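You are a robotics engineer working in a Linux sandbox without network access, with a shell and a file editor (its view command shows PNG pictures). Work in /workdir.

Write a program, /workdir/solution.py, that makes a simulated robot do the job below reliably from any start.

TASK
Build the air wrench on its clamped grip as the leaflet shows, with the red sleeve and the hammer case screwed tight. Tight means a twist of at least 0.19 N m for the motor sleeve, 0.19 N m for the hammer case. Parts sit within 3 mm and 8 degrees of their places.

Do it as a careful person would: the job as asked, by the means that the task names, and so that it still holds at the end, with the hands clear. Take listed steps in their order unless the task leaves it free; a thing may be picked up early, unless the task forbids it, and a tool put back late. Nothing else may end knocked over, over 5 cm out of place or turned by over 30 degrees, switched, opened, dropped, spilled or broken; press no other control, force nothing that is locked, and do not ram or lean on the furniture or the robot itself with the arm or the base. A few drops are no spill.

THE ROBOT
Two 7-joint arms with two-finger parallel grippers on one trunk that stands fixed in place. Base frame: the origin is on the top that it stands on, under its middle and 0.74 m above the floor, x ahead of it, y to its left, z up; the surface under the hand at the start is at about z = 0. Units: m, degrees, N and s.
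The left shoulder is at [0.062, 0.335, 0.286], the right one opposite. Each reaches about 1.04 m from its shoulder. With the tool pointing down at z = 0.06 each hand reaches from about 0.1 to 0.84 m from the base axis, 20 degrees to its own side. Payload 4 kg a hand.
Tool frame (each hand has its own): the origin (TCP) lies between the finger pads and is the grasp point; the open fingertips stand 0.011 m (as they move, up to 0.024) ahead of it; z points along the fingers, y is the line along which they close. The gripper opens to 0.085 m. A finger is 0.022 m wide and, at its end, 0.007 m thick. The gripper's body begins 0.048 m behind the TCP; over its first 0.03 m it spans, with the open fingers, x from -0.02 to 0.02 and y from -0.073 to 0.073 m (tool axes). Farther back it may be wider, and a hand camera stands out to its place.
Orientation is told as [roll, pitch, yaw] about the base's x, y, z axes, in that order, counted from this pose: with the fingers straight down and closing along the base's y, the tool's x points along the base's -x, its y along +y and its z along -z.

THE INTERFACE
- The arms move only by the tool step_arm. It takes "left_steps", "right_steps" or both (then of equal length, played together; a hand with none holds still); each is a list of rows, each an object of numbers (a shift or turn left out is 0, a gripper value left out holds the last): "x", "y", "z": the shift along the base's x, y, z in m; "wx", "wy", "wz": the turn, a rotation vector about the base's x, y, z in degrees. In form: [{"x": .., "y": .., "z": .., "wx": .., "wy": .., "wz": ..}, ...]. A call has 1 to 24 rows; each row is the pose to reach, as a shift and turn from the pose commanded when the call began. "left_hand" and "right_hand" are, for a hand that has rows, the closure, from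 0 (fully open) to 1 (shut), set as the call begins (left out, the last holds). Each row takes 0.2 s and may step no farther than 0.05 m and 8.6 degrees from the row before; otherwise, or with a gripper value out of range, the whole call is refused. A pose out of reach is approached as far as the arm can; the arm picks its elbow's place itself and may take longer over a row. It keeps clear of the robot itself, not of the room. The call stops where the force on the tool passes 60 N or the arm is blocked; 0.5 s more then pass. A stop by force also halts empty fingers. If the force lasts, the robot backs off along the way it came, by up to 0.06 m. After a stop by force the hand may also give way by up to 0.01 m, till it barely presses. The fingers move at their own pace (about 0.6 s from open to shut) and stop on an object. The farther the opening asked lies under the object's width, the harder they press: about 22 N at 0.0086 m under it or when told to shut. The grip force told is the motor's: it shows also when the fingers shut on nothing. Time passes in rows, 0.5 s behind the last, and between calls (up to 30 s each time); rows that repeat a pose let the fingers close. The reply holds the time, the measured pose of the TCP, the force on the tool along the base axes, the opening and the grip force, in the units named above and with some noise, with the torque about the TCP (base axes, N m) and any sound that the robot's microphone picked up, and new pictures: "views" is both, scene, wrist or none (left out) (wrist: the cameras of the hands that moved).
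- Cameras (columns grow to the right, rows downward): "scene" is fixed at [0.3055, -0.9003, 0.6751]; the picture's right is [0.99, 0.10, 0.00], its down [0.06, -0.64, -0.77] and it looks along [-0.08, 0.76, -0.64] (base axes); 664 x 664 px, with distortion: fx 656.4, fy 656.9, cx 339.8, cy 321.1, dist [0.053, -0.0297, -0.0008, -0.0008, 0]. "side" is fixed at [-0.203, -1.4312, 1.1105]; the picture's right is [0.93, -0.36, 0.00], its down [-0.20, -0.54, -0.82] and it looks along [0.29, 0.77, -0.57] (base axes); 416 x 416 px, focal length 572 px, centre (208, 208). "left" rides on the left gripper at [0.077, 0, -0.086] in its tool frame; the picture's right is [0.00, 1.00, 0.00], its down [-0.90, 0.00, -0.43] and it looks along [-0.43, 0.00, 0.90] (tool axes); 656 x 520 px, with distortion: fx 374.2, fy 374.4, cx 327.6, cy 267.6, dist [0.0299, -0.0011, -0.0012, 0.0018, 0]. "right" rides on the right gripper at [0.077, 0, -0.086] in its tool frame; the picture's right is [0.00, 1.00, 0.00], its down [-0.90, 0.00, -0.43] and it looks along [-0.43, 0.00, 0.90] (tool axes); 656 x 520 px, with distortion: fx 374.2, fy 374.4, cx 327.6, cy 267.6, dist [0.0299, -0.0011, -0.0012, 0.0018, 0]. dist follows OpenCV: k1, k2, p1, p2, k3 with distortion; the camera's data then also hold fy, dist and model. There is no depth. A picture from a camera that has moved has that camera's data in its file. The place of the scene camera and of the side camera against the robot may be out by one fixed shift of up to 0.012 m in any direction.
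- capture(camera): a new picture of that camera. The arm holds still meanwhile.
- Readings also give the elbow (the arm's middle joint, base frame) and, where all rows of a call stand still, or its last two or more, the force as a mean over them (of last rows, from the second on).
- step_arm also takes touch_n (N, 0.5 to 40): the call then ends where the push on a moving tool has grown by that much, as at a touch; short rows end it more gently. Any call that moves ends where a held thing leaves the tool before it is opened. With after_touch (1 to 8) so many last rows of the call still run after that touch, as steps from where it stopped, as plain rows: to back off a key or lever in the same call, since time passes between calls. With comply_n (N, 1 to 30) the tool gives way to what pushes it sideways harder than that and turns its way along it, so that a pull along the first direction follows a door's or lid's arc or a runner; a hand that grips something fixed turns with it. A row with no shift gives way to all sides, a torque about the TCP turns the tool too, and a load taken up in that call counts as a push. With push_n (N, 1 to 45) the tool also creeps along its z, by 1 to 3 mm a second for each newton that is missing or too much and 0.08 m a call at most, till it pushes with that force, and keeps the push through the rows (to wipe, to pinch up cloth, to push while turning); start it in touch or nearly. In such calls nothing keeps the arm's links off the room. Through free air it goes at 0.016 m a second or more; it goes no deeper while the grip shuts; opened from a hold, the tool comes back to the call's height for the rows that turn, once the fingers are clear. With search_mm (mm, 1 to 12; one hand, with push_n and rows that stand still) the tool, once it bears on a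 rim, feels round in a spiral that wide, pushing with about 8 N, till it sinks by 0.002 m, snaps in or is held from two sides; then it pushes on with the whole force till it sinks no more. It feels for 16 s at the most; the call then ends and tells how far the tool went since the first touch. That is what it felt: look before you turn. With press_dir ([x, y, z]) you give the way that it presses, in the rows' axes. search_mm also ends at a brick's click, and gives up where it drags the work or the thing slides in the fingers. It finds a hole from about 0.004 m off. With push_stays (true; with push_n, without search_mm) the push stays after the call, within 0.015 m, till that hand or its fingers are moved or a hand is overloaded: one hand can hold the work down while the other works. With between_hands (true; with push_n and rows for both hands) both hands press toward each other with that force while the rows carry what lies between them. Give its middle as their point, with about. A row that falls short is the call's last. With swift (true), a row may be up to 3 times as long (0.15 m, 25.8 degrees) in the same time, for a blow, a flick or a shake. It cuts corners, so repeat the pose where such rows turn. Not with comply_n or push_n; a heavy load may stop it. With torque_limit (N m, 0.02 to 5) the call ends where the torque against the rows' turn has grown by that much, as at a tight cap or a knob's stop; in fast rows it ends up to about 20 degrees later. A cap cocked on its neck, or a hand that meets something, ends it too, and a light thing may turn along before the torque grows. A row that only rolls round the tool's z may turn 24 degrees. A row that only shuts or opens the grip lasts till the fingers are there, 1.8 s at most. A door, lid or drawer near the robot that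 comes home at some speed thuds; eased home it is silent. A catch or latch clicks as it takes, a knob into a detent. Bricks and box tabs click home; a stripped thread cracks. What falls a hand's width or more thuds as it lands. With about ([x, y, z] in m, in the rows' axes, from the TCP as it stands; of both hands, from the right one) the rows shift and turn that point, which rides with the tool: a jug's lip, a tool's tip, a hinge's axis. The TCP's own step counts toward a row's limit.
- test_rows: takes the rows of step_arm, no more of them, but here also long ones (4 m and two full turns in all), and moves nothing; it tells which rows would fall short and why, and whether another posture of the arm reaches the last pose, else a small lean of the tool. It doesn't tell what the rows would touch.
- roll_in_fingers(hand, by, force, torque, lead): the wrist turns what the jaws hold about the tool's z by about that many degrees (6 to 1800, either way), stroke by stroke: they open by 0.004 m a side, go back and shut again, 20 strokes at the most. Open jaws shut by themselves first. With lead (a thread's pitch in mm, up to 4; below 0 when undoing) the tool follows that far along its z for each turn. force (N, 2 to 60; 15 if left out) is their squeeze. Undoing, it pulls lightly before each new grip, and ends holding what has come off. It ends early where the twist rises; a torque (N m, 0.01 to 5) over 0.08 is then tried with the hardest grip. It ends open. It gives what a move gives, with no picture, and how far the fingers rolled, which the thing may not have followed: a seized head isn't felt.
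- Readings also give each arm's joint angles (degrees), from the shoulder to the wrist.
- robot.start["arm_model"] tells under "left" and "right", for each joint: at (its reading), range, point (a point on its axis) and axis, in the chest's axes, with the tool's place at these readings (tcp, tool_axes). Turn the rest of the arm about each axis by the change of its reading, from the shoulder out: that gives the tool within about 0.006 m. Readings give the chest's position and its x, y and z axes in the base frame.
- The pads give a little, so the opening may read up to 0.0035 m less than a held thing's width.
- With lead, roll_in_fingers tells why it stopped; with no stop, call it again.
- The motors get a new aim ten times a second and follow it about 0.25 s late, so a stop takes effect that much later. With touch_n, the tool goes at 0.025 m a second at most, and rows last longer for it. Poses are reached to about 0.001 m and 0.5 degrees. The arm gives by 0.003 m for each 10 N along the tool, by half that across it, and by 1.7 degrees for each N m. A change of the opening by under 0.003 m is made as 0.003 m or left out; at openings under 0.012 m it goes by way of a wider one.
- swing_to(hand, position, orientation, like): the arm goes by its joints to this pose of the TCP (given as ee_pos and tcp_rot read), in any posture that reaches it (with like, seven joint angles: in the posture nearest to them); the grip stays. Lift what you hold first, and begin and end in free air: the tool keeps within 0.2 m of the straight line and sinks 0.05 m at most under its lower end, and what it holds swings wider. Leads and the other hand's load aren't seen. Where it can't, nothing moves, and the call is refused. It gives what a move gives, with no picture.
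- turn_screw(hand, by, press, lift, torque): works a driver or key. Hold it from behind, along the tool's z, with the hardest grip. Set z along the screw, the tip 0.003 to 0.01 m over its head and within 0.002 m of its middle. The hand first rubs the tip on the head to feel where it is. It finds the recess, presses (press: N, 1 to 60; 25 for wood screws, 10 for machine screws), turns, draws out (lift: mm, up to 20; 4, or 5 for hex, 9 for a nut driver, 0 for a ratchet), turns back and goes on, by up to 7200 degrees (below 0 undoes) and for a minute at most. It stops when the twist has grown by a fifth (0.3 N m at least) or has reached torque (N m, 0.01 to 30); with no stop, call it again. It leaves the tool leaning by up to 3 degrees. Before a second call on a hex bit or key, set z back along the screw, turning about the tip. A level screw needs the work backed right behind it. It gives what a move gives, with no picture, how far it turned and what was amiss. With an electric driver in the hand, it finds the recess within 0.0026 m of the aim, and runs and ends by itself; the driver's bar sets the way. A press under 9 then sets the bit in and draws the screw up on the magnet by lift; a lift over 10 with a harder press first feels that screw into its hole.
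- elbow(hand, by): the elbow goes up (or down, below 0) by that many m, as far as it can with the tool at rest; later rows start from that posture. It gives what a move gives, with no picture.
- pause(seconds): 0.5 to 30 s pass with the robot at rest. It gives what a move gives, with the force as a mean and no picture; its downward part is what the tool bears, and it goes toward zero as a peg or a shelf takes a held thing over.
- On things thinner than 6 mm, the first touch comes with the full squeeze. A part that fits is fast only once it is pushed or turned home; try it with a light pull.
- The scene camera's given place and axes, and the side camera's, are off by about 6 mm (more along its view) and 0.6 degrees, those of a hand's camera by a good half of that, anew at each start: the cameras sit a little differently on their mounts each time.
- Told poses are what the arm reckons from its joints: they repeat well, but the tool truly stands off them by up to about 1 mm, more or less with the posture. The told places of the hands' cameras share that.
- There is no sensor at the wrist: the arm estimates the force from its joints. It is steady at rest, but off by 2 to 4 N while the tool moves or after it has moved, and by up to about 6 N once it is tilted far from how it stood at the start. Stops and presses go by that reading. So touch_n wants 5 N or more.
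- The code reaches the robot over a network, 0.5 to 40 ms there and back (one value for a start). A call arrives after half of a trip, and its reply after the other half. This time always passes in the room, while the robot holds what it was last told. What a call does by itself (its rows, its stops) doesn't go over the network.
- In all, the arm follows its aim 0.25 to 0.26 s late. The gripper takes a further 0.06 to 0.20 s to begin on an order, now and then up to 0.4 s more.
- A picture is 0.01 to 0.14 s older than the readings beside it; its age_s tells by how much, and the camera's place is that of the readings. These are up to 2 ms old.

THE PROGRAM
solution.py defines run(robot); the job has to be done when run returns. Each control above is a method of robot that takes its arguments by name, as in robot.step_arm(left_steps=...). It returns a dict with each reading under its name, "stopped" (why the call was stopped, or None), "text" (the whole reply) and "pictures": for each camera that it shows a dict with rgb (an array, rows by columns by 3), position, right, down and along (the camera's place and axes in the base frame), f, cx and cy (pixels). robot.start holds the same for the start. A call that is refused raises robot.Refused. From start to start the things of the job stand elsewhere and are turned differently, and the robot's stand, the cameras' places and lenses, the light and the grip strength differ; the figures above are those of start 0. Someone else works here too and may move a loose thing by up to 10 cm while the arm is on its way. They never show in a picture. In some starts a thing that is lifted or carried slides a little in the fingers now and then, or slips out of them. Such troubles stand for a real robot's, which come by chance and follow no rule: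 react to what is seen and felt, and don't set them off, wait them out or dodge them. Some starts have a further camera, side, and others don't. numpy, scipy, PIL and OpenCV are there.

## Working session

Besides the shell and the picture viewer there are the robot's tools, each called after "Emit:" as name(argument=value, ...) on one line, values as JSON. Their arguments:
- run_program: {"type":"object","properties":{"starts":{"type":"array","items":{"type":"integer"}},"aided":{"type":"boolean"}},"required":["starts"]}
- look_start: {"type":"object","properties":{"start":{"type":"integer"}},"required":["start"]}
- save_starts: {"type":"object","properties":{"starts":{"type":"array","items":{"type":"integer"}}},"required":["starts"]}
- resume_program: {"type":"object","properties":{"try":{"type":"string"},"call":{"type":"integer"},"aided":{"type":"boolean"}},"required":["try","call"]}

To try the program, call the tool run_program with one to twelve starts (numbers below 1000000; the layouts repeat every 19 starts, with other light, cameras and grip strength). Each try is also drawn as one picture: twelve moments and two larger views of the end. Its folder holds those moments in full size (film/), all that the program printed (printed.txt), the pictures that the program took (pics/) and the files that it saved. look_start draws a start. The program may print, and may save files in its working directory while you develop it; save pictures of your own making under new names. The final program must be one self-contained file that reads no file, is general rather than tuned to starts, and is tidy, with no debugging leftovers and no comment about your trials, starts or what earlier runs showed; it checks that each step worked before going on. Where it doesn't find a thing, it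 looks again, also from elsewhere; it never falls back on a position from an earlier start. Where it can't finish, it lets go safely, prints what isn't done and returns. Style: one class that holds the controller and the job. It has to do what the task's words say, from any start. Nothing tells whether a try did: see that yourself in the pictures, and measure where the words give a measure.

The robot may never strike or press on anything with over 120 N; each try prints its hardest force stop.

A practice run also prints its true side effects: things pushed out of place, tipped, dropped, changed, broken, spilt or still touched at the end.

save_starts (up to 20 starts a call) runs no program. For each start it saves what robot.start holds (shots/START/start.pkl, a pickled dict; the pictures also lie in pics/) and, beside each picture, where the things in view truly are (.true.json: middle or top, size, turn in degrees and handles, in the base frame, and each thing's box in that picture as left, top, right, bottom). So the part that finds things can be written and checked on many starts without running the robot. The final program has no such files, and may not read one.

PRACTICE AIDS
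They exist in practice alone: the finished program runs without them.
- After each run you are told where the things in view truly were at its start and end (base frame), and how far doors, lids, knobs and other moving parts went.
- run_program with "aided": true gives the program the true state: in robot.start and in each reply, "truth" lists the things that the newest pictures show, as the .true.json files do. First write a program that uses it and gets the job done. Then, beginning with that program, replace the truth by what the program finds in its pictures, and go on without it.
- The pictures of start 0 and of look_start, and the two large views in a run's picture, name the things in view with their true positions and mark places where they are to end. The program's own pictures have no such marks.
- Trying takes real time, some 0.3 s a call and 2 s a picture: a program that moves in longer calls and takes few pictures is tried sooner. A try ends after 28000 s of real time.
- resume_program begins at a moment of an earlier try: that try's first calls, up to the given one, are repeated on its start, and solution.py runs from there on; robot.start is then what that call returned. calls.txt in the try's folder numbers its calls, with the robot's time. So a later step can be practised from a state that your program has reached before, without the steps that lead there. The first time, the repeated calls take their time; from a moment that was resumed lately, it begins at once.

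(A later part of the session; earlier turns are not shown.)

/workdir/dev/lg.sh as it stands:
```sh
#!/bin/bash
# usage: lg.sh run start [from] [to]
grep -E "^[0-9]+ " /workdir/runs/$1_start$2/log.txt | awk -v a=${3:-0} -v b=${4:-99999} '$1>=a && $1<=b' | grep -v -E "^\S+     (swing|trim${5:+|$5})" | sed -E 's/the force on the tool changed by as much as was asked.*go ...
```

```bash
cd /workdir && cat src/32_find.py
```

```text
    # ------------------------------------------------------- finding things

    @staticmethod
    def labels(view):
        """The material of each pixel, judged against the bench's own colour in this picture."""
        if view.labels is None:
            level = np.log(view.soft.astype(np.float32) + 4)
            colour = level[..., ::2] - level[..., 1:2]
            some = colour[::4, ::4][view.clear[::4, ::4] > 0]
            green = -some.sum(1)
            bench = np.median(some[green >= np.percentile(green, 75)], 0)
            for _ in range(5):
                distance = norm(some - bench, axis=1)
                bench = np.median(some[distance <= max(0.08, distance.min())], 0)
            red, blue = (colour - bench).transpose(2, 0, 1)
            view.labels = np.argmin([(red - a) ** 2 + (blue - b) ** 2 for a, b in MATERIALS.values()],
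                                    0).astype(np.uint8)
        return view.labels

    def material(self, view, names):
        return np.array([name in names for name in MATERIALS], np.uint8)[self.labels(view)]

    def from_above(self, view, images, z):
        """Pictures laid onto the map of the bench, as if all they show were at this height."""
        rows, columns = ((np.arange(n // 8) * 8 + 3.5) * CELL for n in MAP_SHAPE)
        grid = np.stack(np.broadcast_arrays(rows[:, None] + MAP_ORIGIN[0], columns + MAP_ORIGIN[1], z), -1)
        uv = cv2.resize(self.project(view, grid).clip(-2000, 2000).astype(np.float32), MAP_SHAPE[::-1])
        return [sample(image.astype(np.float32), uv) for image in images]

    def coverage(self, views, names, z):
        """On the map: the share of the views that show these materials there, and how many views.

        Brass that glares shows no colour, so for brass the glaring pixels count as unseen.
        """
        shown = seen = 0
        for view in views:
            clear = view.clear & (view.soft[..., 1] < 250) if "brass" in names else view.clear
            weight = 0.2 if view.hand == self.dazzled and "bench" not in names else 1
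            coloured, clear = self.from_above(view, [self.material(view, names) & clear, clear], z)
            shown, seen = shown + weight * coloured, seen + weight * clear
        return shown / (seen + 0.1), seen

    @staticmethod
    def stencils(sort, way):
        """For each heading: weights on the map's cells, for the part's patch and against its border."""
        reach = math.ceil((norm(apply(way.T, sort.skin)[:, :2], axis=1).max() + 0.008) / CELL)
        radius = np.hypot(*np.mgrid[-reach:reach + 1, -reach:reach + 1]) * CELL / MM
        if way.ring:
            outer, inner = way.ring
            patch = (radius <= outer) & (radius >= inner)
            border = (radius > outer + 2) & (radius < outer + 7) | (radius < inner - 3)
            yield 0, patch / patch.sum() - 0.8 * border / border.sum()
            return
        for heading in range(0, 360, 15):
            patch = np.zeros(radius.shape, np.uint8)
            cells = np.round(apply(spin(heading) @ way.T, sort.skin * [0.85, 0.85, 1]) / CELL).astype(int)
            patch[cells[:, 0] + reach, cells[:, 1] + reach] = 1
            border = grown(patch, 0.008) - grown(patch, 0.002)
            yield heading, patch / patch.sum() - 0.6 * border / border.sum()

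    def patches(self, views, sort, way, floor, allowed, count):
        """Poses on a floor at which a part's coloured patch stands out, the likeliest first."""
        if not allowed.any():
            return []
        share = self.coverage(views, way.material.split(), floor + way.level)[0].astype(np.float32)
        merit, headings = np.zeros(MAP_SHAPE, np.float32), np.zeros(MAP_SHAPE)
        for heading, stencil in self.stencils(sort, way):
            match = cv2.filter2D(share, -1, stencil) * allowed
            headings[match > merit] = heading
            merit = np.maximum(merit, match)
        found = []
        while len(found) < count and merit.max() > 0.2:
            cell = np.unravel_index(merit.argmax(), merit.shape)
            spot = frame([*(MAP_ORIGIN + np.array(cell) * CELL), floor])
            found.append(loose_part(sort, spot @ spin(headings[cell]) @ way.T, merit=merit[cell]))
            cv2.circle(merit, (int(cell[1]), int(cell[0])), len(stencil) // 2, 0, -1)
        return found

    def views_of(self, views, point):
        """The three nearest views that show a point."""
        showing = [view for view in views
                   if sample(view.clear, self.project(view, point)[None, None], cv2.INTER_NEAREST)[0, 0]]
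        return sorted(showing, key=lambda view: norm(self.camera(view)[:3, 3] - point))[:3]

    def in_rack(self, part):
        return part.sort is VANE and part.T[2, 2] > 0.98 and part.T[2, 3] < 0.01 and self.wood[cells_of(part.T[:3, 3])]

    def across_rack(self, point):
        """The heading of the slots of the rack at a point: square to its length."""
        racks = cv2.connectedComponents(self.wood)[1]
        cells = np.argwhere(racks == racks[cells_of(point)])
        return bearing_of(np.linalg.eigh(np.cov(cells.T))[1][:, 0])

    def screens_for(self, part):
        """What may hide a part: the work, and the rack that a vane stands in."""
        screens = self.stack("left")
        if self.in_rack(part):
            screens.append((record(tubes=[tube(100, -10, RACK / MM)]), frame([*part.T[:2, 3], 0])))
        return screens

    def settle(self, part, views, span, turns, loose=False):
        """Fits a part's place, heading and roll, and if loose its height and lean; the pose and its score."""
        sort, screens = part.sort, self.screens_for(part)
        trials = [self.align(sort, turned(part.T, turn(Z, degrees), middle_of(part)), views, span,
                             max(span / 12, 0.4 * MM), screens) for degrees in turns]
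        T = max(trials, key=lambda trial: trial[1])[0]
        rolls = bool(sort.period and sort.rolls and abs(T[2, 2]) < 0.3)
        if rolls:
            trials = [self.align(sort, T @ spin(degrees), views, 0.0012, 0.0004, screens)
                      for degrees in wrap(np.arange(30) * sort.period / 30, sort.period)]
            T = max(trials, key=lambda trial: trial[1])[0]
        spread = [0.003, 0.003, 0.002 * loose, 5 * (loose or rolls), 5 * loose, 5 * (len(turns) > 1)]
        T, _ = self.fit(sort, T, views, spread, axes=turn(Z, bearing_of(T[:3, 2])), screens=screens)
        return T, self.score(sort, T, views, screens)

    @staticmethod
    def turns_for(part, within, either_end=False):
        """The turns about the vertical to try for a part whose heading is known within so many degrees."""
        if not upright(part):
            turns = np.arange(0, 360, 4 if part.sort.height > 0.035 else 9)
            return turns[abs(wrap(turns, 180 if either_end else 360)) <= within]
        turns = np.unique(np.arange(-9, 9) * part.sort.period / 18)
        return turns[abs(turns) <= within]

    def work(self):
        """Points all over the grip and what is built on it, and the level of its top."""
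        points = np.vstack([apply(T, body.skin) for body, T in self.stack("left")])
        return points, np.percentile(relief(points)[around(self.grip["left"][:3, 3], 0.02) > 0], 60)

    def floors(self, sort, way, everywhere):
        """The levels on which a part may rest, each with its area of the map."""
        points, top = self.work()
        work = relief(points)
        floors = [(self.bench, (self.room == 0) & (work == 0))]
        if way in sort.leanings:
            floors = [(self.bench, (self.room < 0.03) & (work < 0.02))]
        if sort is VANE and way.ring:
            floors.insert(0, (self.bench + 0.003, self.wood))
        if not everywhere:
            return floors[:1]
        return floors + [(self.bench + RACK, grown(self.wood, 0.004)), (top, around(self.grip["left"][:3, 3], 0.025)),
                         (self.bench + 0.007, (work > 0) & (work < 0.009))]

    def candidates(self, sort, ways, within, views, area, count, everywhere):
        """Parts of a sort as they may rest in an area, each fitted and scored."""
        found = []
        for way in ways:
            loose, span = way in sort.leanings, 0.006 + 0.1 * sort.height * (not way.ring)
            for floor, allowed in self.floors(sort, way, everywhere):
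                for part in self.patches(views, sort, way, floor, area * allowed, count):
                    showing = self.views_of(views, middle_of(part))
                    if len(showing) > everywhere:
                        turns = self.turns_for(part, 90 if way.ring else within, either_end=True)
                        if self.in_rack(part):
                            part.T, turns = part.T @ spin(self.across_rack(part.T[:3, 3])), [0]
                        part.T, score = self.settle(part, showing, span, turns, loose)
                        part.score = score - 0.05 * loose
                        part.doubt = 40 * max(0, 0.33 - part.score) * everywhere
                        if floor > 0.03 or not self.in_work(part):
                            found.append(part)
        return found

    def in_work(self, part):
        """Whether much of a part would lie within the grip or what is built on it."""
        points = points_of(part)[::5]
        return np.any([inside(body.tubes, apply(inv(T), points)) for body, T in self.stack("left")], 0).mean() > 0.25

    def find_grip(self, views):
        """The grip's pose, from its blue plate and then from its edges."""
        blue = (self.coverage(views, ["blue"], 0.007)[0] > 0.5).astype(np.uint8)
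        best = (None, 0.12)
        for blob in cv2.findContours(grown(blue, 0.006), cv2.RETR_EXTERNAL, cv2.CHAIN_APPROX_SIMPLE)[0]:
            box = cv2.boxPoints(cv2.minAreaRect(blob))[:, ::-1] * CELL + MAP_ORIGIN
            short, long = sorted((box[1] - box[0], box[2] - box[1]), key=norm)
            if norm(short) > 0.07 and 0.13 < norm(long) < 0.3:
                for end, degrees in product((0, 180), range(-6, 7)):
                    T = frame([*box.mean(0), 0.001]) @ spin(bearing_of(long) + end) @ frame([-0.052, 0, 0])
                    trial = self.align(GRIP, T @ spin(degrees), self.views_of(views, T[:3, 3]), 0.02, 0.001)
                    best = max(best, trial, key=lambda pair: pair[1])
        return best[0]

    def map_room(self, views):
        """Heights of all that isn't a part of the job: racks, walls, and bulky or unseen things."""
        share, seen = self.coverage(views, ["bench"], 0.005)
        taken = share * seen < 0.5
        taken[grown(relief(apply(self.grip["left"], GRIP.skin)) > 0, 0.012) > 0] = False
        for points in map(points_of, self.parts):
            taken[grown(relief(points) > 0, 0.012 + 0.25 * points[:, 2].max()) > 0] = False
        wood = opened(self.coverage(views, ["wood"], RACK)[0] > 0.5, 0.002)
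        self.wood = opened(1 - opened(1 - wood, 0.014), 0.012)
        for part in self.parts:
            if part.sort is BRONZE:
                self.wood[around(middle_of(part), 0.029) > 0] = 0
        self.wood = opened(self.wood, 0.01)
        steel = (self.coverage(views, STEEL.split(), 0.004)[0] > 0.4) & (relief(*map(points_of, self.parts)) == 0)
        self.clips = np.insert(np.argwhere(steel & grown(self.wood, 0.024)) * CELL + MAP_ORIGIN, 2, 0.004, axis=1)
        large = grown(opened(taken, 0.05), 0.03) & taken
        stocked = grown(opened(self.wood, 0.036), 0.004)
        wall = opened(self.coverage(views, ["wall"], 0.0)[0] > 0.5, 0.012) & (large | stocked)
        far = MAP_ORIGIN[0] + CELL * np.arange(MAP_SHAPE[0])[:, None] > 0.45
        behind_foot = cv2.dilate(np.cumsum(large * far, 0, np.float32), np.ones((1, 31), np.uint8))
        slope = 0.03 + 1.8 * CELL * np.maximum(cv2.distanceTransform(large, cv2.DIST_L2, 3), behind_foot)
        self.room = np.max([0.012 * (opened(taken, 0.002) & grown(self.wood, 0.02)), RACK * self.wood,
                            0.08 * grown(stocked, 0.01), large * np.minimum(slope, 0.3), wall]
                           + [around(ball, ball[3]) * (ball[2] + ball[3]) for ball in STAND], 0).astype(np.float32)

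    def mask_known(self, view):
        """Blanks the racks' clips, the known parts and the work but for its top, lest they pass for a missing part."""
        work, top = self.work()
        off_axis = norm((work - self.grip["left"][:3, 3])[:, :2], axis=1) > 0.032
        flank = (work[:, 2] > 0.008) & (off_axis | (work[:, 2] < top - 0.004))
        points = np.vstack([self.clips, work[flank], *map(points_of, self.parts)])[::2]
        uv = np.round(self.project(view, points[self.in_sight(view, points, self.stack("left"))])).astype(int)
        columns, rows = uv[((uv >= 0) & (uv < view.clear.shape[::-1])).all(1)].T
        known = np.zeros_like(view.clear)
        known[rows, columns] = 1
        view.clear[cv2.dilate(known, np.ones((7, 7), np.uint8)) > 0] = 0

    def wanted(self):
        """The sorts that are still to be built in and whose place isn't known."""
        sorts = [step.sort for step in self.steps if not step.done]
        for part in self.parts + [self.held] * bool(self.held):
            if part.sort in sorts:
                sorts.remove(part.sort)
        return sorts

    def phantoms_at(self, part):
        """The parts of this sort that were struck off at about this place."""
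        return [other for other in self.phantoms
                if other.sort is part.sort and norm(middle_of(other) - middle_of(part)) < 0.01]

    def admit(self, found, least):
        """Adds those candidates to the parts that are wanted, well borne out, and not in another's place."""
        for part in sorted(found, key=lambda part: -part.score - 0.3 * part.merit):
            refuted = sum(1 + (abs(phantom.T[:3, 2] @ part.T[:3, 2]) > 0.98) for phantom in self.phantoms_at(part)) > 3
            if (part.sort in self.wanted() and part.score > least and part.merit > 0.3 and not refuted
                    and not any(overlap(part, other) for other in self.parts)):
                self.parts.append(part)
                if self.trail is not None: self.log("  FOUND", part.sort.name, part.score, part.merit, middle_of(part) / MM, math.degrees(math.acos(np.clip(part.T[2, 2], -1, 1))))  #D

    def find_parts(self, views, area, tumbled=False):
        """Looks for the wanted sorts in an area: as they usually rest, or in every way if they may have tumbled."""
        area = area * (grown(self.room, 0.004) < 0.03)
        for view in views * tumbled:
            self.mask_known(view)
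        for sort in KINDS:
            found = []
            rounds = [(sort.usual, 12, 0.26), (sort.usual, 90, 0.19)]
            if tumbled:
                rounds = [(sort.ways, 90, 0.33), (sort.leanings, 20 if sort.height > 2 * sort.radius else 90, 0.22)]
            for ways, within, least in rounds:
                if sort in self.wanted():
                    free = area * (relief(*map(points_of, self.parts)) == 0)
                    count = self.wanted().count(sort) + (1 if tumbled else 4)
                    found += self.candidates(sort, ways, within, views, free, count, tumbled)
                    self.admit(found, least)
```

```bash
cd /workdir && cat src/20_class.py
```

```text
class Builder:
    """The controller and the job. InterruptedError ends one attempt, RuntimeError the whole job."""

    def __init__(self, robot):
        self.robot, self.state = robot, robot.start
        self.arm = {hand: self.read_arm(hand) for hand in HANDS}
        self.aim = {hand: self.pose(hand) for hand in HANDS}
        self.told = {hand: inv(self.pose(hand)) @ self.told_camera(robot.start["pictures"][hand]) for hand in HANDS}
        self.mount = dict(self.told)
        self.dazzled = None
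        self.bench = -0.0006
        self.room = np.zeros(MAP_SHAPE, np.float32)
        self.wood = np.zeros(MAP_SHAPE, np.uint8)
        self.clips = np.zeros((0, 3))
        self.grip = {}
        self.parts = []
        self.steps = leaflet()
        self.held = None
        self.rest = {"left": self.station(0.4, 0.26), "right": self.station(0.4, -0.52)}
        self.parked = set()
        self.trail = None
        self.traces = {}
        self.phantoms = []

    def log(self, *words):  #D
        def show(w):  #D
            if isinstance(w, np.ndarray): return "[" + " ".join("%.1f" % x for x in w.ravel()) + "]"  #D
            return "%.2f" % w if isinstance(w, float) else str(w)  #D
        with open("log.txt", "a") as f: print("%.0f" % self.state["time"], *map(show, words), file=f)  #D
  #D
    # ------------------------------------------------------------ the arms

    def pose(self, hand):
        R = Rotation.from_euler("xyz", self.state[hand + "_tcp_rot"], degrees=True).as_matrix()
        return frame(self.state[hand + "_ee_pos"], R @ DOWN)

    def width(self, hand):
        return self.state[hand + "_gripper_width"]

    def joints(self, hand):
        return np.array([self.state[hand + "_joint angles"]])

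    def read_arm(self, hand):
        model = self.state["arm_model"][hand]
        arm = record(at=np.array(model["at"]), range=np.array(model["range"]), axes=unit(np.array(model["axis"])),
                     points=np.vstack([model["point"], model["tcp"]]) + self.state["chest position"],
                     tool=np.array(model["tool_axes"]).T)
        points, axes, tool = (value[0] for value in self.chain(arm, np.zeros((1, 7))))
        arm.signs, arm.upright = np.round(axes.sum(1)), tool[:3, :3]
        arm.shoulder, arm.lengths = np.r_[points[0, :2], points[1, 2]], np.diff(points[1::2, 2])
        return arm

    @staticmethod
    def chain(arm, joints):
        """The joints' places and axes and the tool's pose, for rows of joint angles."""
        R, points, axes = np.tile(np.eye(3), (len(joints), 1, 1)), [np.tile(arm.points[0], (len(joints), 1))], []
        for j, axis in enumerate(arm.axes):
            axes.append(R @ axis)
            R = R @ turn(axis, joints[:, j] - arm.at[j])
            points.append(points[-1] + R @ (arm.points[j + 1] - arm.points[j]))
        return np.stack(points, 1), np.stack(axes, 1), frame(points[-1], R @ arm.tool)

    def postures(self, hand, tools):
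        """Joint angles with the elbow up for these tool poses, and the degrees left to the nearest limit."""
        arm = self.arm[hand]
        upper, fore, wrist = arm.lengths
        reach = tools[:, :3, 3] - wrist * tools[:, :3, 2] - arm.shoulder
        length = norm(reach, axis=1)
        bend = np.arccos(np.clip((length ** 2 - upper ** 2 - fore ** 2) / (2 * upper * fore), -1, 1))
        lean = np.arccos(reach[:, 2] / length) - np.arctan2(fore * np.sin(bend), upper + fore * np.cos(bend))
        heading, lean, bend = np.degrees([np.arctan2(reach[:, 1], reach[:, 0]), lean, bend])
        M = np.swapaxes(turn(Z, heading) @ turn(Y, lean + bend), 1, 2) @ tools[:, :3, :3] @ arm.upright.T
        hand_joints = np.degrees(np.c_[np.arctan2(M[:, 1, 2], M[:, 0, 2]), np.arccos(np.clip(M[:, 2, 2], -1, 1)),
                                       np.arctan2(M[:, 2, 1], -M[:, 2, 0])])
        flipped = abs(hand_joints[:, 0]) > 110
        hand_joints[flipped] = hand_joints[flipped] * [1, -1, 1] + [180, 0, 180]
        joints = wrap(np.c_[heading, lean, 0 * lean, bend, hand_joints] * arm.signs)
        spare = np.minimum(joints - arm.range[:, 0], arm.range[:, 1] - joints) * [1, 1, 1, 2, 1, 1, 0.6]
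        return joints, np.minimum(spare.min(1), bend - 20)

    def links(self, hand, joints):
        """Points along the arm from above the shoulder to the palm, for rows of joint angles."""
        points = self.chain(self.arm[hand], joints)[0]
        return np.stack([points[:, j] + share * (points[:, j + 2] - points[:, j])
                         for j, shares in ((1, (0.4, 0.55, 0.7, 0.85)), (3, (0, 0.2, 0.4, 0.6, 0.8)),
                                           (5, (0, 0.2, 0.4, 0.6, 0.8))) for share in shares], 1)

    def distance_to(self, hand, points):
        """How far points are from the middle line of an arm as it stands."""
        arm = np.vstack([self.links(hand, self.joints(hand))[0], self.pose(hand)[:3, 3]])
        return norm(points[..., None, :] - arm, axis=-1).min(-1)

    # --------------------------------------------------------------- moving

    @staticmethod
    def between(A, B, stride):
        shift, twist = B[:3, 3] - A[:3, 3], rotvec(B[:3, :3] @ A[:3, :3].T)
        count = max(1, math.ceil(norm(shift) / stride), math.ceil(norm(twist) / 8))
        return [twisted(A, np.r_[shift, twist] * (k + 1) / count) for k in range(count)]

    def rows(self, hand, poses):
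        A = self.aim[hand]
        return [dict(zip(("x", "y", "z", "wx", "wy", "wz"),
                         map(float, np.r_[T[:3, 3] - A[:3, 3], rotvec(T[:3, :3] @ A[:3, :3].T)]))) for T in poses]

    def move(self, hand, goal, stride=0.04, opening=None, **options):
        """Goes straight to a pose, by so much a row; whether a touch ended it early."""
        poses = self.between(self.aim[hand], goal, stride)
        if opening is not None:
            options[hand + "_hand"] = float(np.clip(1 - opening / 0.085, 0, 1))
        for first in range(0, len(poses), 24):
            start, part = self.aim[hand], poses[first:first + 24]
            self.state = self.robot.step_arm(**{hand + "_steps": self.rows(hand, part)}, **options)
            if self.state["stopped"] and "on the row's line" in self.state["text"]:
                way = part[-1][:3, 3] - start[:3, 3]
                share = (self.pose(hand)[:3, 3] - start[:3, 3]) @ way / (way @ way + 1e-12)
                self.aim[hand] = shifted(part[-1], (np.clip(share, 0, 1) - 1) * way)
                self.check_hold()
                return True
            self.check_arrival(hand, part[-1])
        return False

    def check_arrival(self, hand, goal):
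        """Ends the attempt if the arm fell short. One that springs back from a push may stand a little off."""
        stopped, here = self.state["stopped"], self.pose(hand)
        off = norm(here[:3, 3] - goal[:3, 3])
        leeway = 0.008 if "out of reach" in self.state["text"] else 0.016
        short = off > leeway or norm(rotvec(here[:3, :3] @ goal[:3, :3].T)) > 3
        self.aim[hand] = here if stopped or short or off > 0.006 else goal
        if off > 0.004 and not (stopped or short): self.log("  OFF", (here[:3, 3] - goal[:3, 3]) / MM, np.array(self.state[hand + "_ft_force"]))  #D
        self.parked.discard(hand)
        if stopped or short: self.log("STOP", hand, (stopped or "")[:90], (here[:3, 3] - goal[:3, 3]) / MM, here[:3, 3] / MM, "" if stopped else self.state["text"][-400:])  #D
        self.check_hold()
        if stopped or short:
            raise InterruptedError(f"the {hand} arm was held up")

    def check_hold(self):
        """Gives the held part up as lost when the fingers no longer stand as wide as it is."""
        held = self.held
        if held and not -min(0.005, 0.7 * held.hold.width) < self.width(held.hand) - held.hold.width < 0.0025:
            self.held, self.trail = None, apply(self.pose(held.hand) @ held.T, Z * held.sort.height / 2)
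            self.log("LOST", held.sort.name, self.width(held.hand) / MM, self.trail / MM)  #D
            raise InterruptedError(f"the {held.sort.name} is not in the fingers")

    def nudge(self, hand, by, **options):
        return self.move(hand, shifted(self.aim[hand], by), **options)

    def trim(self, hand, goal, within):
        """Corrects the aim till the tool reads this near to the goal across the vertical."""
        for _ in range(3):
            miss = (goal[:3, 3] - self.pose(hand)[:3, 3]) * [1, 1, 0]
            self.log("    trim", miss[:2] / MM, rotvec(goal[:3, :3] @ self.pose(hand)[:3, :3].T))  #D
            if norm(miss) < within:
                break
            self.nudge(hand, miss)

    def swing(self, hand, goal, joints=None, splits=3):
        """Goes to a pose by the joints; a swing that is refused is made in halves."""
        joints = self.postures(hand, goal[None])[0] if joints is None else joints
        orientation = Rotation.from_matrix(goal[:3, :3] @ DOWN).as_euler("xyz", degrees=True)
        before, t0 = self.joints(hand), self.state["time"]  #D
        try:
            self.state = self.robot.swing_to(hand=hand, position=goal[:3, 3].tolist(),
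                                             orientation=orientation.tolist(), like=joints[0].tolist())
        except self.robot.Refused:
            self.log("REFUSED", self.joints(hand), joints)  #D
            if not splits:
                raise
            middle = (self.joints(hand) + joints) / 2
            self.swing(hand, self.chain(self.arm[hand], middle)[2][0], middle, splits - 1)
            self.swing(hand, goal, joints, splits - 1)
        else:
            self.log("    swing", hand, abs(self.joints(hand) - before).max(), self.state["time"] - t0, self.joints(hand), abs(self.joints(hand) - joints).max())  #D
            self.check_arrival(hand, goal)

    def route(self, hand, goal):
        """By how much both ends of a swing are best raised, and whether it then clears all that is known."""
        start, idle = self.aim[hand], other_than(hand)
        points = [finger_skin(self.width(hand), self.width(hand))[::3], HAND_SKIN[::2]]
        if self.held and self.held.hand == hand:
            points.append(apply(self.held.T, self.held.sort.skin[::9]))
        heights = self.heights()
        tall = heights * (heights > 0.31)
        ceiling = np.maximum(grown(heights - tall, 0.02).clip(0.04, None) + 0.02, grown(tall, 0.004))
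        drift = self.joints(hand) - self.postures(hand, start[None])[0]
        options = []
        for lifts in sorted(product((0, 0.03, 0.06, 0.1, 0.15, 0.21, 0.28), repeat=2), key=sum):
            joints, spare = self.postures(hand, shifted(np.array([start, goal]), np.outer(lifts, Z)))
            path = np.linspace(joints[0] + drift[0], joints[1], 40)
            swept = apply(self.chain(self.arm[hand], path)[2], np.vstack(points))
            fouls = (swept[..., 2] < ceiling[cells_of(swept)]).sum() + 1e6 * (spare[np.array(lifts) > 0] < 5).sum()
            if idle not in self.parked:
                fouls += 6 * (self.distance_to(idle, swept[::2, ::3]) < 0.1).sum()
            if not fouls:
                return *lifts, True
            options.append((fouls + 100 * sum(lifts), lifts))
        return *min(options)[1], False

    def hop(self, hand, goal):
        """Goes up as far as needed, and swings to above a pose."""
        for again in (False, True):
            first, last, clear = self.route(hand, goal)
            if not first or again and not clear:
                break
            self.nudge(hand, Z * first, stride=0.025)
        if not clear: self.log("  UNCLEAR", hand, self.aim[hand][:3, 3] / MM, goal[:3, 3] / MM, last)  #D
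        self.swing(hand, shifted(goal, Z * last))

    def cross(self, hand, goal, opening=None):
        """Goes up, across and down to a pose; by way of the open bench where the direct way isn't clear."""
        if not self.route(hand, goal)[2]:
            self.log("  DETOUR")  #D
            idle_near = other_than(hand) not in self.parked
            y = 0.45 * (self.arm[hand].shoulder[1] + goal[1, 3]) / 2
            self.hop(hand, self.rest[hand] if idle_near else self.station(0.42, y, 0.38))
        self.hop(hand, goal)
        if self.aim[hand][2, 3] > goal[2, 3] + 0.002 or opening:
            self.move(hand, goal, 0.025, opening)

    def travel(self, hand, goal, opening=None):
        self.park(other_than(hand))
        self.cross(hand, goal, opening)

    @staticmethod
    def station(x, y, z=0.4, pitch=0):
        """The tool's pose that puts its camera at this place."""
        return frame([x, y, z], turn(Y, pitch) @ turn(Z, 180) @ DOWN) @ frame([-0.077, 0, 0.086])

    def park(self, hand):
        if hand not in self.parked:
            self.cross(hand, self.rest[hand])
            self.parked.add(hand)

    def look(self, hand):
        reply = self.robot.capture(camera=hand)
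        self.state = {**self.state, **reply}
        idle = other_than(hand)
        arm = self.links(idle, self.joints(idle))[0]
        view = self.make_view(reply["pictures"][hand], hand, self.pose(hand), self.width(hand),
                              np.vstack([STAND, np.c_[arm, np.full(len(arm), 0.06)]]))
        for hull in finger_hulls(self.width(idle))[1:] * (idle not in self.parked):
            self.blank(view, view.clear, apply(self.pose(idle), hull))
        self.save(view)  #D
        return view

    def save(self, view):  #D
        import pickle  #D
        self.shots = getattr(self, "shots", 0) + 1  #D
        self.log("    look", self.shots)  #D
        keep = {k: getattr(view, k) for k in ("hand", "tool", "width", "focal", "centre", "dist")}  #D
        with open("views.pkl", "ab") as f:  #D
            pickle.dump(dict(keep, n=self.shots, truth=self.state.get('truth'), mount=dict(self.mount), grip=dict(self.grip), bench=self.bench,  #D
                             held=self.held and (self.held.sort.name, self.held.T, self.pose(self.held.hand), self.held.hand),  #D
                             parts=[(p.sort.name, '', p.T) for p in self.parts], room=self.shots == 15 and (self.room, self.wood),  #D
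                             stack=[(s.sort.name, s.seat) for s in self.steps if s.done],  #D
                             jpg=cv2.imencode(".jpg", view.soft, [1, 97, cv2.IMWRITE_JPEG_SAMPLING_FACTOR, cv2.IMWRITE_JPEG_SAMPLING_FACTOR_444])[1]), f)  #D
  #D
```

```bash
cd /workdir && cat src/30_vision.py; cat src/10_shapes.py
```

```text
    # -------------------------------------------------------------- pictures

    def make_view(self, picture, hand, tool, width, balls=()):
        """A picture with its lens, the hand's pose, and a mask of what the robot doesn't cover."""
        view = record(hand=hand, tool=tool, width=width, edges=None, labels=None,
                      soft=cv2.GaussianBlur(np.ascontiguousarray(picture["rgb"]), (0, 0), 0.6),
                      focal=np.array([picture["f"], picture.get("fy", picture["f"])]),
                      centre=np.array([picture["cx"], picture["cy"]]),
                      dist=np.array(picture.get("dist", np.zeros(5))))
        view.free = np.ones(view.soft.shape[:2], np.uint8)
        for hull in finger_hulls(width):
            self.blank(view, view.free, apply(tool, hull))
        view.free = cv2.erode(view.free, np.ones((7, 7), np.uint8), borderValue=0)
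        view.clear = view.free.copy()
        sphere = unit(np.array(list(product((-1, 0, 1), repeat=3))))
        camera = self.camera(view)
        for ball in balls:
            if (ball[:3] - camera[:3, 3]) @ camera[:3, 2] > 2 * ball[3]:
                self.blank(view, view.clear, ball[:3] + 1.1 * ball[3] * sphere)
        return view

    def blank(self, view, mask, points):
        outline = self.project(view, points).clip(-3000, 3000).astype(np.int32)
        cv2.fillConvexPoly(mask, cv2.convexHull(outline), 0)

    @staticmethod
    def told_camera(picture):
        u, _, vt = np.linalg.svd(np.c_[picture["right"], picture["down"], picture["along"]])
        return frame(picture["position"], u @ vt)

    def camera(self, view):
        return view.tool @ self.mount[view.hand]

    def project(self, view, points):
        seen = apply(inv(self.camera(view)), points)
        depth = np.maximum(seen[..., 2], 1e-3)
        x, y = seen[..., 0] / depth, seen[..., 1] / depth
        k1, k2, p1, p2, k3 = view.dist
        r = np.minimum(x * x + y * y, 3)
        gain = 1 + r * (k1 + r * (k2 + r * k3))
        return np.stack([x * gain + 2 * p1 * x * y + p2 * (r + 2 * x * x),
                         y * gain + p1 * (r + 2 * y * y) + 2 * p2 * x * y], -1) * view.focal + view.centre

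    def in_sight(self, view, points, screens):
        """Which points none of these bodies hides from the camera."""
        eye, seen = self.camera(view)[:3, 3], np.ones(len(points), bool)
        for body, T in screens:
            seen &= ~hidden(body.tubes, apply(inv(T), points), apply(inv(T), eye))
        return seen

    def outline(self, view, body, T, screens=()):
        """The edges of a body that a view shows: points, pixels and normals in the picture."""
        eye = apply(inv(T), self.camera(view)[:3, 3])
        samples = np.vstack([body.edges] + [flanks(side, eye) for side in body.sides])
        samples = samples[~hidden(body.tubes, samples[:, :3], eye)]
        points = apply(T, samples[:, :3])
        uv = self.project(view, points)
        tangent = self.project(view, points + 1e-4 * samples[:, 3:] @ T[:3, :3].T) - uv
        keep = norm(tangent, axis=1) > (0.25 * np.median(norm(tangent, axis=1)) if len(uv) else 0)
        if len(uv) and body not in PADS:
            keep &= sample(view.clear, uv[None], cv2.INTER_NEAREST)[0] > 0
        keep &= self.in_sight(view, points, screens)
        return points[keep], uv[keep], unit(tangent[keep])[:, ::-1] * [1, -1]

    @staticmethod
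    def find_edges(view, uv, normal, reach):
        """Offset (pixels) along each normal to the nearest clear edge, and how clear it is."""
        steps = np.arange(-reach - 1, reach + 1.01, 0.5)
        across = uv[:, None] + steps[None, :, None] * normal[:, None]
        aside = (normal[:, ::-1] * [1, -1])[:, None]
        profile = sum(sample(view.soft, across + k * aside).astype(np.float32) for k in (-1, 0, 1)) / 3
        slope = norm(profile[:, 2:] - profile[:, :-2], axis=2)
        contrast = slope / (profile[:, 1:-1].mean(2) + 25)
        steps = steps[1:-1]
        peak = (slope[:, 1:-1] >= slope[:, 2:]) & (slope[:, 1:-1] > slope[:, :-2])
        merit = peak * np.sqrt(contrast[:, 1:-1]) * np.exp(-(steps[1:-1] / reach) ** 2)
        row, best = np.arange(len(uv)), merit.argmax(1) + 1
        a, b, c = (slope[row, best + k] for k in (-1, 0, 1))
        found = merit.max(1) > 0
        offset = steps[best] + 0.25 * (a - c) / np.minimum(a - 2 * b + c, -1e-6)
        return offset * found, np.clip(contrast[row, best] / 0.1 - 0.15, 0, 1) * found

    @staticmethod
    def edge_maps(view):
        """Edge strength in eight directions, less the local clutter."""
        if view.edges is None:
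            dx, dy = (cv2.Sobel(view.soft, cv2.CV_32F, *order, scale=0.125) for order in ((1, 0), (0, 1)))
            level = view.soft.mean(2, dtype=np.float32) + 25
            maps = []
            for a in np.arange(8) * np.pi / 8:
                c, s = math.cos(a), math.sin(a)
                net = (norm(dx * c + dy * s, axis=2) - 0.8 * norm(dy * c - dx * s, axis=2)) / level
                strength = cv2.GaussianBlur(np.sqrt(np.clip(net / 0.16 - 0.08, 0, 1)), (0, 0), 0.7)
                maps.append(((strength - 0.7 * cv2.blur(strength, (13, 13))) * 127).astype(np.int8))
            view.edges = np.array(maps)
        return view.edges

    def edge_votes(self, view, uv, normal):
        """Summed edge strength for an outline at many trial places (uv: trials x points x 2)."""
        maps = self.edge_maps(view)
        way = np.round(np.arctan2(normal[:, 1], normal[:, 0]) / np.pi * 8).astype(int) % 8
        column = np.round(uv[..., 0]).astype(int).clip(0, maps.shape[2] - 1)
        row = np.round(uv[..., 1]).astype(int).clip(0, maps.shape[1] - 1)
        return maps[way, row, column].sum(-1) / 127

    def find_pads(self, hand, views):
        """Shifts a camera's mount till the light faces of both pads stand where all of its views show them."""
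        level = np.mean([np.log(view.soft.mean(2, dtype=np.float32) + 5) for view in views], 0)
        view, told, shifts, trials = views[0], self.told[hand], pixel_shifts(45), []
        depth = apply(inv(told), PADS[0].light)[:, 2].mean()
        for ahead in np.arange(-14, 15) * MM:
            self.mount[hand], votes = told @ frame(Z * ahead), 0
            for pad in PADS:
                light, dark = (sample(level, self.project(view, apply(view.tool, spots)) + shifts)
                               for spots in (pad.light, pad.dark))
                votes += cv2.dilate((light.mean(1) - dark.mean(1) - light.std(1)).reshape(91, 91), np.ones((3, 3)))
            trials.append((votes.max(), *(shifts[votes.argmax(), 0] / view.focal * (ahead - depth)), ahead))
        self.mount[hand] = told @ frame(max(trials)[1:])

    def edge_rows(self, view, body, T, reach, screens=(), span=0):
        """Linearised edge offsets by a twist of the body (base axes) and of the camera's mount."""
        points, uv, normal = self.outline(view, body, T, screens)
        if len(uv) < 4:
            return np.zeros((0, 6)), np.zeros((0, 6)), np.zeros(0), np.zeros(0)
        shifts = pixel_shifts(span)
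        shift = shifts[self.edge_votes(view, uv + shifts, normal).argmax() if span else 0, 0]
        offset, weight = self.find_edges(view, uv + shift, normal, reach)
        camera = self.camera(view)
        seen = apply(inv(camera), points)
        gain = normal * view.focal / seen[:, 2:]
        gain = np.c_[gain, -(gain * seen[:, :2]).sum(1) / seen[:, 2]]
        world = gain @ camera[:3, :3].T
        by_body = np.c_[world, np.cross(points - T[:3, 3], world) * np.pi / 180]
        by_mount = -np.c_[gain, np.cross(seen, gain) * np.pi / 180]
        return by_body, by_mount, offset + normal @ shift, weight

    def fit_mount(self, hand, views, grip):
        """Fits the camera's mount to its own finger pads and to the grip seen at several rolls."""
        spread = np.r_[0.01, 0.01, 0.003, 0.2, 0.2, 5, [0.004] * 3, [0.5] * 3, [0.0001] * 3 * len(views)]
        state = np.zeros(len(spread))
        rounds = [(reach, 0, 0.0) for reach in (3, 3, 2, 2)]
        rounds += [(reach, span, 0.2) for reach, span in ((3, 22), (3, 5), (3, 0), (2, 0), (2, 0),
                                                          (1.5, 0), (1.5, 0), (1.5, 0))]
        for reach, span, trust in rounds:
            blocks = []
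            for k, view in enumerate(views):
                for pad in PADS:
                    _, by_mount, offset, weight = self.edge_rows(view, pad, view.tool, reach)
                    J = np.zeros((len(offset), len(state)))
                    J[:, 6:12] = by_mount
                    blocks.append((J, offset, weight))
                if trust:
                    own = slice(12 + 3 * k, 15 + 3 * k)
                    by_body, by_mount, offset, weight = self.edge_rows(
                        view, GRIP, shifted(grip, (state * spread)[own]), reach, span=span)
                    J = np.zeros((len(offset), len(state)))
                    J[:, :6], J[:, 6:12], J[:, own] = by_body, by_mount, by_body[:, :3]
                    blocks.append((J, offset, weight * trust))
            J, offset, weight = (np.concatenate(column) for column in zip(*blocks))
            step = robust_step(J * spread, offset, weight, state, 0.3 * reach + 0.5 * span)
            state += step
            grip = twisted(grip, (step * spread)[:6])
            self.mount[hand] = self.mount[hand] @ twisted(np.eye(4), (step * spread)[6:12])
        return grip, np.median(abs(offset[weight > 0.05]))

    def fit(self, body, T, views, spread, reaches=(3, 2, 2, 1.5, 1.5), axes=np.eye(3), screens=()):
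        """Moves a body till its edges lie on those of the pictures; spread bounds the six freedoms."""
        basis = np.kron(np.eye(2), axes) * spread
        state = np.zeros(6)
        for reach in reaches:
            rows = [self.edge_rows(view, body, T, reach, screens) for view in views]
            J, _, offset, weight = (np.concatenate(column) for column in zip(*rows))
            step = robust_step(J @ basis, offset, weight, state, 0.3 * reach)
            state += step
            T = twisted(T, basis @ step)
        match = weight * np.exp(-(offset - J @ basis @ step) ** 2)
        return T, match.sum() / (len(match) + 3)

    def align(self, body, T, views, span, pitch, screens=()):
        """Tries the body on a grid of level shifts; the best place and its score."""
        steps = np.arange(-round(span / pitch), round(span / pitch) + 1) * pitch
        shifts = np.stack(np.meshgrid(steps, steps, 0), -1).reshape(-1, 3)
        votes, count = np.zeros(len(shifts)), 10
        for view in views:
            points, uv, normal = self.outline(view, body, T, screens)
            if len(uv):
                middle = points.mean(0)
                moved = self.project(view, middle + shifts) - self.project(view, middle)
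                votes += self.edge_votes(view, uv + moved[:, None], normal)
                count += len(uv)
        return shifted(T, shifts[votes.argmax()]), votes.max() / count

    def score(self, body, T, views, screens=()):
        """How well the pictures' edges bear out a body at this pose."""
        return self.align(body, T, views, 0, 1, screens)[1]

# ------------------------------------------------------------------ shapes

def shape(tubes, edges, sides=None, **facts):
    """A body for the cameras: tubes that hide, fixed edges, and tubes with straight outlines."""
    return record(tubes=tubes, edges=np.vstack(edges),
                  sides=tubes if sides is None else sides, **facts)


def skin(tubes):
    """Points all over the outside of some tubes."""
    points = []
    for outer, bottom, top, _, x, y in tubes:
        rings = [(outer, z) for z in np.linspace(bottom, top, int((top - bottom) / 1.4) + 2)]
        rings += [(r, z) for r in np.arange(0.3, outer, 1.4) for z in (bottom, top)]
        for r, z in rings:
            a = np.linspace(0, 2 * np.pi, int(4.5 * r) + 4)
            points.append(np.c_[x + r * np.cos(a), y + r * np.sin(a), 0 * a + z])
    return np.vstack(points) * MM


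def fingertip(width):
    """How far the fingertips stand ahead of the TCP at this opening."""
    return 0.0109 + 0.94 * (math.sqrt(0.05715 ** 2 - (width / 2 - 0.0049) ** 2) - 0.043)


def finger_hulls(width):
    """Convex pieces of the gripper that its own camera sees, in the tool frame."""
    tip, gap = fingertip(width), width / 2
    hulls = [corners((-0.02, -0.042, -0.08), (0.02, 0.042, -0.048))]
    for side in ([1, 1, 1], [1, -1, 1]):
        link = np.vstack([corners((-0.015, gap + 0.005, tip - 0.052), (0.015, gap + 0.032, tip - 0.042)),
                          corners((-0.02, 0.005, -0.09), (0.02, 0.072, -0.07))])
        hulls += [corners((-0.011, gap, tip - 0.038), (0.011, gap + 0.0075, tip)) * side,
                  corners((-0.011, gap, tip - 0.045), (0.011, gap + 0.0135, tip - 0.007)) * side,
                  link * side]
    return hulls


def finger_skin(opening, width):
    """Points on both fingers while they close from an opening to a width, in the tool frame."""
    gap, tip = opening / 2 / MM, fingertip(width) / MM
    finger = np.vstack([box_skin((-11, gap - 2, tip - 14), (11, gap + 7.5, tip), 4),
                        box_skin((-11, gap + 4, tip - 40), (11, gap + 13.5, tip - 7), 6),
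                        box_skin((-15, gap + 5, tip - 55), (15, gap + 32, tip - 39), 8),
                        box_skin((-20, gap - 2, tip - 54), (20, gap + 14, tip - 42), 8)])
    return np.vstack([finger, finger * [1, -1, 1]])


def hand_skin():
    """Points on the palm, the cameras and the wrist, in the tool frame."""
    a = np.radians(np.arange(0, 360, 20))
    rings = [np.c_[r * np.cos(a), r * np.sin(a), 0 * a - back] * MM
             for r, backs in ((38, range(103, 170, 15)), (48, range(170, 360, 20))) for back in backs]
    return np.vstack(rings + [box_skin(low, high, 14) for low, high in (
        ((-20, -42, -103), (20, 42, -48)), ((-20, -72, -90), (20, 72, -62)), ((40, -15, -116), (97, 15, -80)),
        ((35, -45, -170), (82, 45, -137)), ((-56, -18, -122), (-33, 18, -83)))])


def grip_shape():
    """The clamped grip: x along the handle, z from the bench."""
    tubes = [tube(29.9, 0, 32), tube(25.3, 0, 36), tube(25.3, 36, 40.5, 15.4)]
    tubes += [tube(2, 40, 100, 0, 0, y) for y in (-24, 24)]
    tubes += [tube(17, 0, 33, 0, x) for x in range(42, 120, 12)]
    tubes += [tube(10, 0, 38, 0, 96, y) for y in (-23, -8, 8, 23)]
    edges = [ring(29.9, 32.1), ring(25.33, 40.5), ring(15.38, 40.5), line((-40, -35, 6), (-40, 35, 6))]
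    for side in (-1, 1):
        edges += [ring(5.2, 8, -32, 37 * side), ring(5.2, 8, 136, 37 * side), ring(6.1, 39.6, 96, 23 * side),
                  line((-35, 45.8 * side, 6), (125, 45.8 * side, 6))]
    tops = [np.mgrid[x0:x1:1.4, y0:y1:1.4, z:z + 1].reshape(3, -1).T * MM for x0, x1, y0, y1, z in (
        (-41, 145, -46, 47, 6), (25, 135, -17, 18, 38), (85, 107, -31, 32, 44))]
    bolts = [tube(5.2, 6, 12, 0, x, y) for x in (-32, 136) for y in (-37, 37)]
    inlet = [tube(7, 12, 27, 0, x) for x in range(135, 158, 7)]
    return shape(tubes, edges, [tube(1.94, 42, 93, 0, 0, y) for y in (-24, 24)],
                 skin=np.vstack([skin(tubes + bolts + inlet), *tops]))


def pad_shape(side):
    """The light side face of an open finger pad, with spots that are light and dark, in the tool frame."""
    edges = [line((11, y * side, -24), (11, y * side, 7)) for y in (44.35, 49.45)]
    edges += [line((11, 44.8 * side, z), (11, 49 * side, z), 12) for z in (-25.86, 8.4)]

    def spots(ys, top, end):
        sides = [line((11, y * side, -24), (11, y * side, top)) for y in ys]
        return np.vstack(sides + [line((11, 45 * side, end), (11, 49 * side, end), 8)])[:, :3]

    return shape([], edges, light=spots((45, 48.8), 6, -25.2), dark=spots((43.7, 50.2), -2, -26.6))


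GRIP, PADS, HAND_SKIN = grip_shape(), (pad_shape(-1), pad_shape(1)), hand_skin()

# The robot's own stand as balls (x, y, z, radius): the trunk with its foot, and the two arms' bases.
STAND = np.array([[0, 0, z, 0.045 if z < 0.09 else 0.025] for z in np.arange(0.02, 0.9, 0.03)]
                 + [[0.06, y, z, 0.047] for y in (-0.33, 0.33) for z in np.arange(0.02, 0.3, 0.03)])


# ------------------------------------------------------------------- parts
```

```bash
cd /workdir && cat dev/exp.py; cat solution.py; cat dev/edit1.py | head -40; cat dev/found.py; cd dev; ./lg.sh 021 4006 | tail -32
```

```text
import sys, pickle
sys.path.insert(0,'/workdir/dev')
from sol import *
def revive(robot,run,st,n):
    class R:
        start=pickle.load(open('/workdir/shots/0/start.pkl','rb'))
    b=Builder(R); b.robot=robot; b.state={**R.start,**robot.start}; b.aim={h:b.pose(h) for h in HANDS}
    D={}
    with open(f'/workdir/runs/{run:03d}_start{st}/views.pkl','rb') as f:
        while True:
            try: d=pickle.load(f)
            except Exception: break
            if d['n'] in (15,n): D[d['n']]=d
    d=D[n]; b.room,b.wood=D[15]['room']; b.mount=d['mount']; b.grip=d['grip']; KN={k.name:k for k in KINDS}
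    for s,(nm,seat) in zip(b.steps,d['stack']): s.done=True; s.seat=seat
    b.parts=[loose_part(KN[nm],T) for nm,_,T in d['parts']]
    if d['held']:
        nm,T,_,hand=d['held']; s=KN[nm]; b.held=record(hand=hand,sort=s,T=T,hold=s.holds[0],sure=True,pivot=apply(T,s.holds[0].centre)); b.parked={other_than(hand)}
    return b
def truth(b):
    return ' | '.join('%s %s y%d t%d'%(t['name'].split()[-1],np.round(np.array(t['centre'])*1e3).astype(int),t['yaw'],t['tilt']) for t in b.state.get('truth') or [] if t['name'].split()[-1] in('anvil','case','cage','rotor'))
import sys
sys.path.insert(0,'/workdir/dev')
from exp import *
def run(robot):
    b=revive(robot,21,4008,103); hand=b.held.hand; G=b.grip[hand]
    b.log('held',b.held.T[:3,3]/MM,rotvec(b.held.T[:3,:3]@DOWN)); b.held=None
    b.look(hand); b.log('T',truth(b))
    for k in range(30):
        turns,tight=b.roll(hand,48,1.5,torque=TIGHT); P=b.pose(hand)
        b.look(hand); b.log('T',(P[:3,3]-G[:3,3])/MM,rotvec(P[:3,:3]@DOWN),b.width(hand)/MM,truth(b))
        if k==0: print(b.state['text'][-900:])
        if tight: break
import re
def sub(f,a,b,n=1):
    p='/workdir/src/'+f; t=open(p).read(); assert t.count(a)>=1,(f,a); assert n==0 or t.count(a)==n,(f,a,t.count(a)); open(p,'w').write(t.replace(a,b))
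def method(f,name,new):
    p='/workdir/src/'+f; t=open(p).read()
    m=re.search(r'(    @staticmethod\n)?    def %s\(.*?(?=\n\n(?:    def |    @|    # --|\ndef )|\n  #D\n|\n*\Z)'%name,t,re.S); assert m,name
    open(p,'w').write(t[:m.start()]+new.strip('\n')+t[m.end():])
import glob,re,numpy as np
rows=[]
for f in sorted(glob.glob('/workdir/runs/0*/log.txt')):
    run=int(f.split('/')[3][:3])
    if run<17: continue
    L=open(f).read().split('\n')
    for k,l in enumerate(L):
        m=re.match(r'(\d+)\s+FOUND (.*?) ([\d.]+) ([\d.]+) \[(.*)\] ([\d.]+)',l)
        if not m: continue
        name=m[2]; p=np.array(m[5].split(),float); out='?'
        for j in range(k+1,len(L)):
            x=L[j]; q=re.match(r'\d+ PICK (.*?) [\d.]+ \[(.*?)\]',x)
            if "MISHAP the %s can't be reached"%name in x: out='unreach'; break
            if 'GONE '+name in x: out='gone'; break
            if q and q[1]==name and np.linalg.norm(np.array(q[2].split(),float)-p)<25:
                for y in L[j+1:j+40]:
                    if 'MISHAP' in y and 'moved' in y: break
                    if 'MISHAP' in y and ('not where' in y or 'not between' in y or 'met some' in y or "come up" in y): out='FALSE'; break
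                    if re.search('DRILL|sight|held|down|LOST',y): out='true'; break
                if out!='?': break
        rows.append((name,out,float(m[3]),float(m[4]),p,float(m[6]),f.split('/')[3]))
for name in sorted({r[0] for r in rows}):
    for out in ('true','FALSE','unreach','gone'):
        R=sorted([r for r in rows if r[0]==name and r[1]==out],key=lambda r:r[2])
        if R: print(name,out,len(R),' '.join('%d/%d%s%s'%(r[2]*100,r[3]*100,'^' if r[4][2]>45 else '','l' if min(abs(r[5]-a) for a in (0,90,95,180))>8 else '') for r in (R[:16] if out=='true' else R[-30:])))
943   shut 54.40 [-0.5 0.2 -0.4] [-2.2 1.5 -2.9]
946 REFUSED [39.9 53.0 -1.8 81.1 -26.4 82.6 -29.5] [55.5 18.2 0.0 125.5 -106.3 26.8 132.0]
958     look 103
958   held 0.11 1
958   SLID 0.20 [0.0 0.1 -7.7] [-0.0 -10.3]
963   down True [-0.3 -0.0 -1.4] [-0.8 -1.2 -2.2]
966 PICK case 0.00 [240.0 180.0 40.0] right 54.70 [120.0 0.0] 1.51 67.70 None
974     look 104
974   seen case 0.15 [0.7 3.8] 
974   wider case 0.41 [-0.3 9.2] 
974 MISHAP the case has moved
977 PICK case 0.00 [239.7 189.2 40.0] right 54.70 [120.0 0.0] 2.11 67.70 None
979     look 105
979   seen case 0.44 [0.3 -0.5] 
983   at [-0.2 0.1 0.2] False False
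985   shut 54.40 [-0.2 0.1 0.1] [-0.8 -0.1 -1.2]
992     look 106
992   sight 0.78 [1.0 0.7] 
992   held 0.31 1
1004   in True 117.98 want 111.50 [0.2 -0.6] [-0.2 0.4 -2.0]
1004     look 107
1014   search 115.69 it sank and bears again, or is held from two sides and): it sank and bears again, or is held from two sides; the commanded pose is now the measured one
1015   in True 115.29 want 111.50 [-1.5] [1.1 0.6 -1.6]
1015     look 108
1032   search 114.79 None ion: [0.0001, 0.0002, 0.2859]
1033   in False 111.20 want 111.50 [-2.2 -0.3] [5.5 -5.2 14.0]
1101   screw 160.90 None 960.00 []
1126   screw 161.00 the twist at the wrist rose to the torque asked for 119.00 []
1136     look 109
1141     look 110
1150     look 111
1150 SQUARE right 2 0.38 0.37 [-0.4 -0.4]
```

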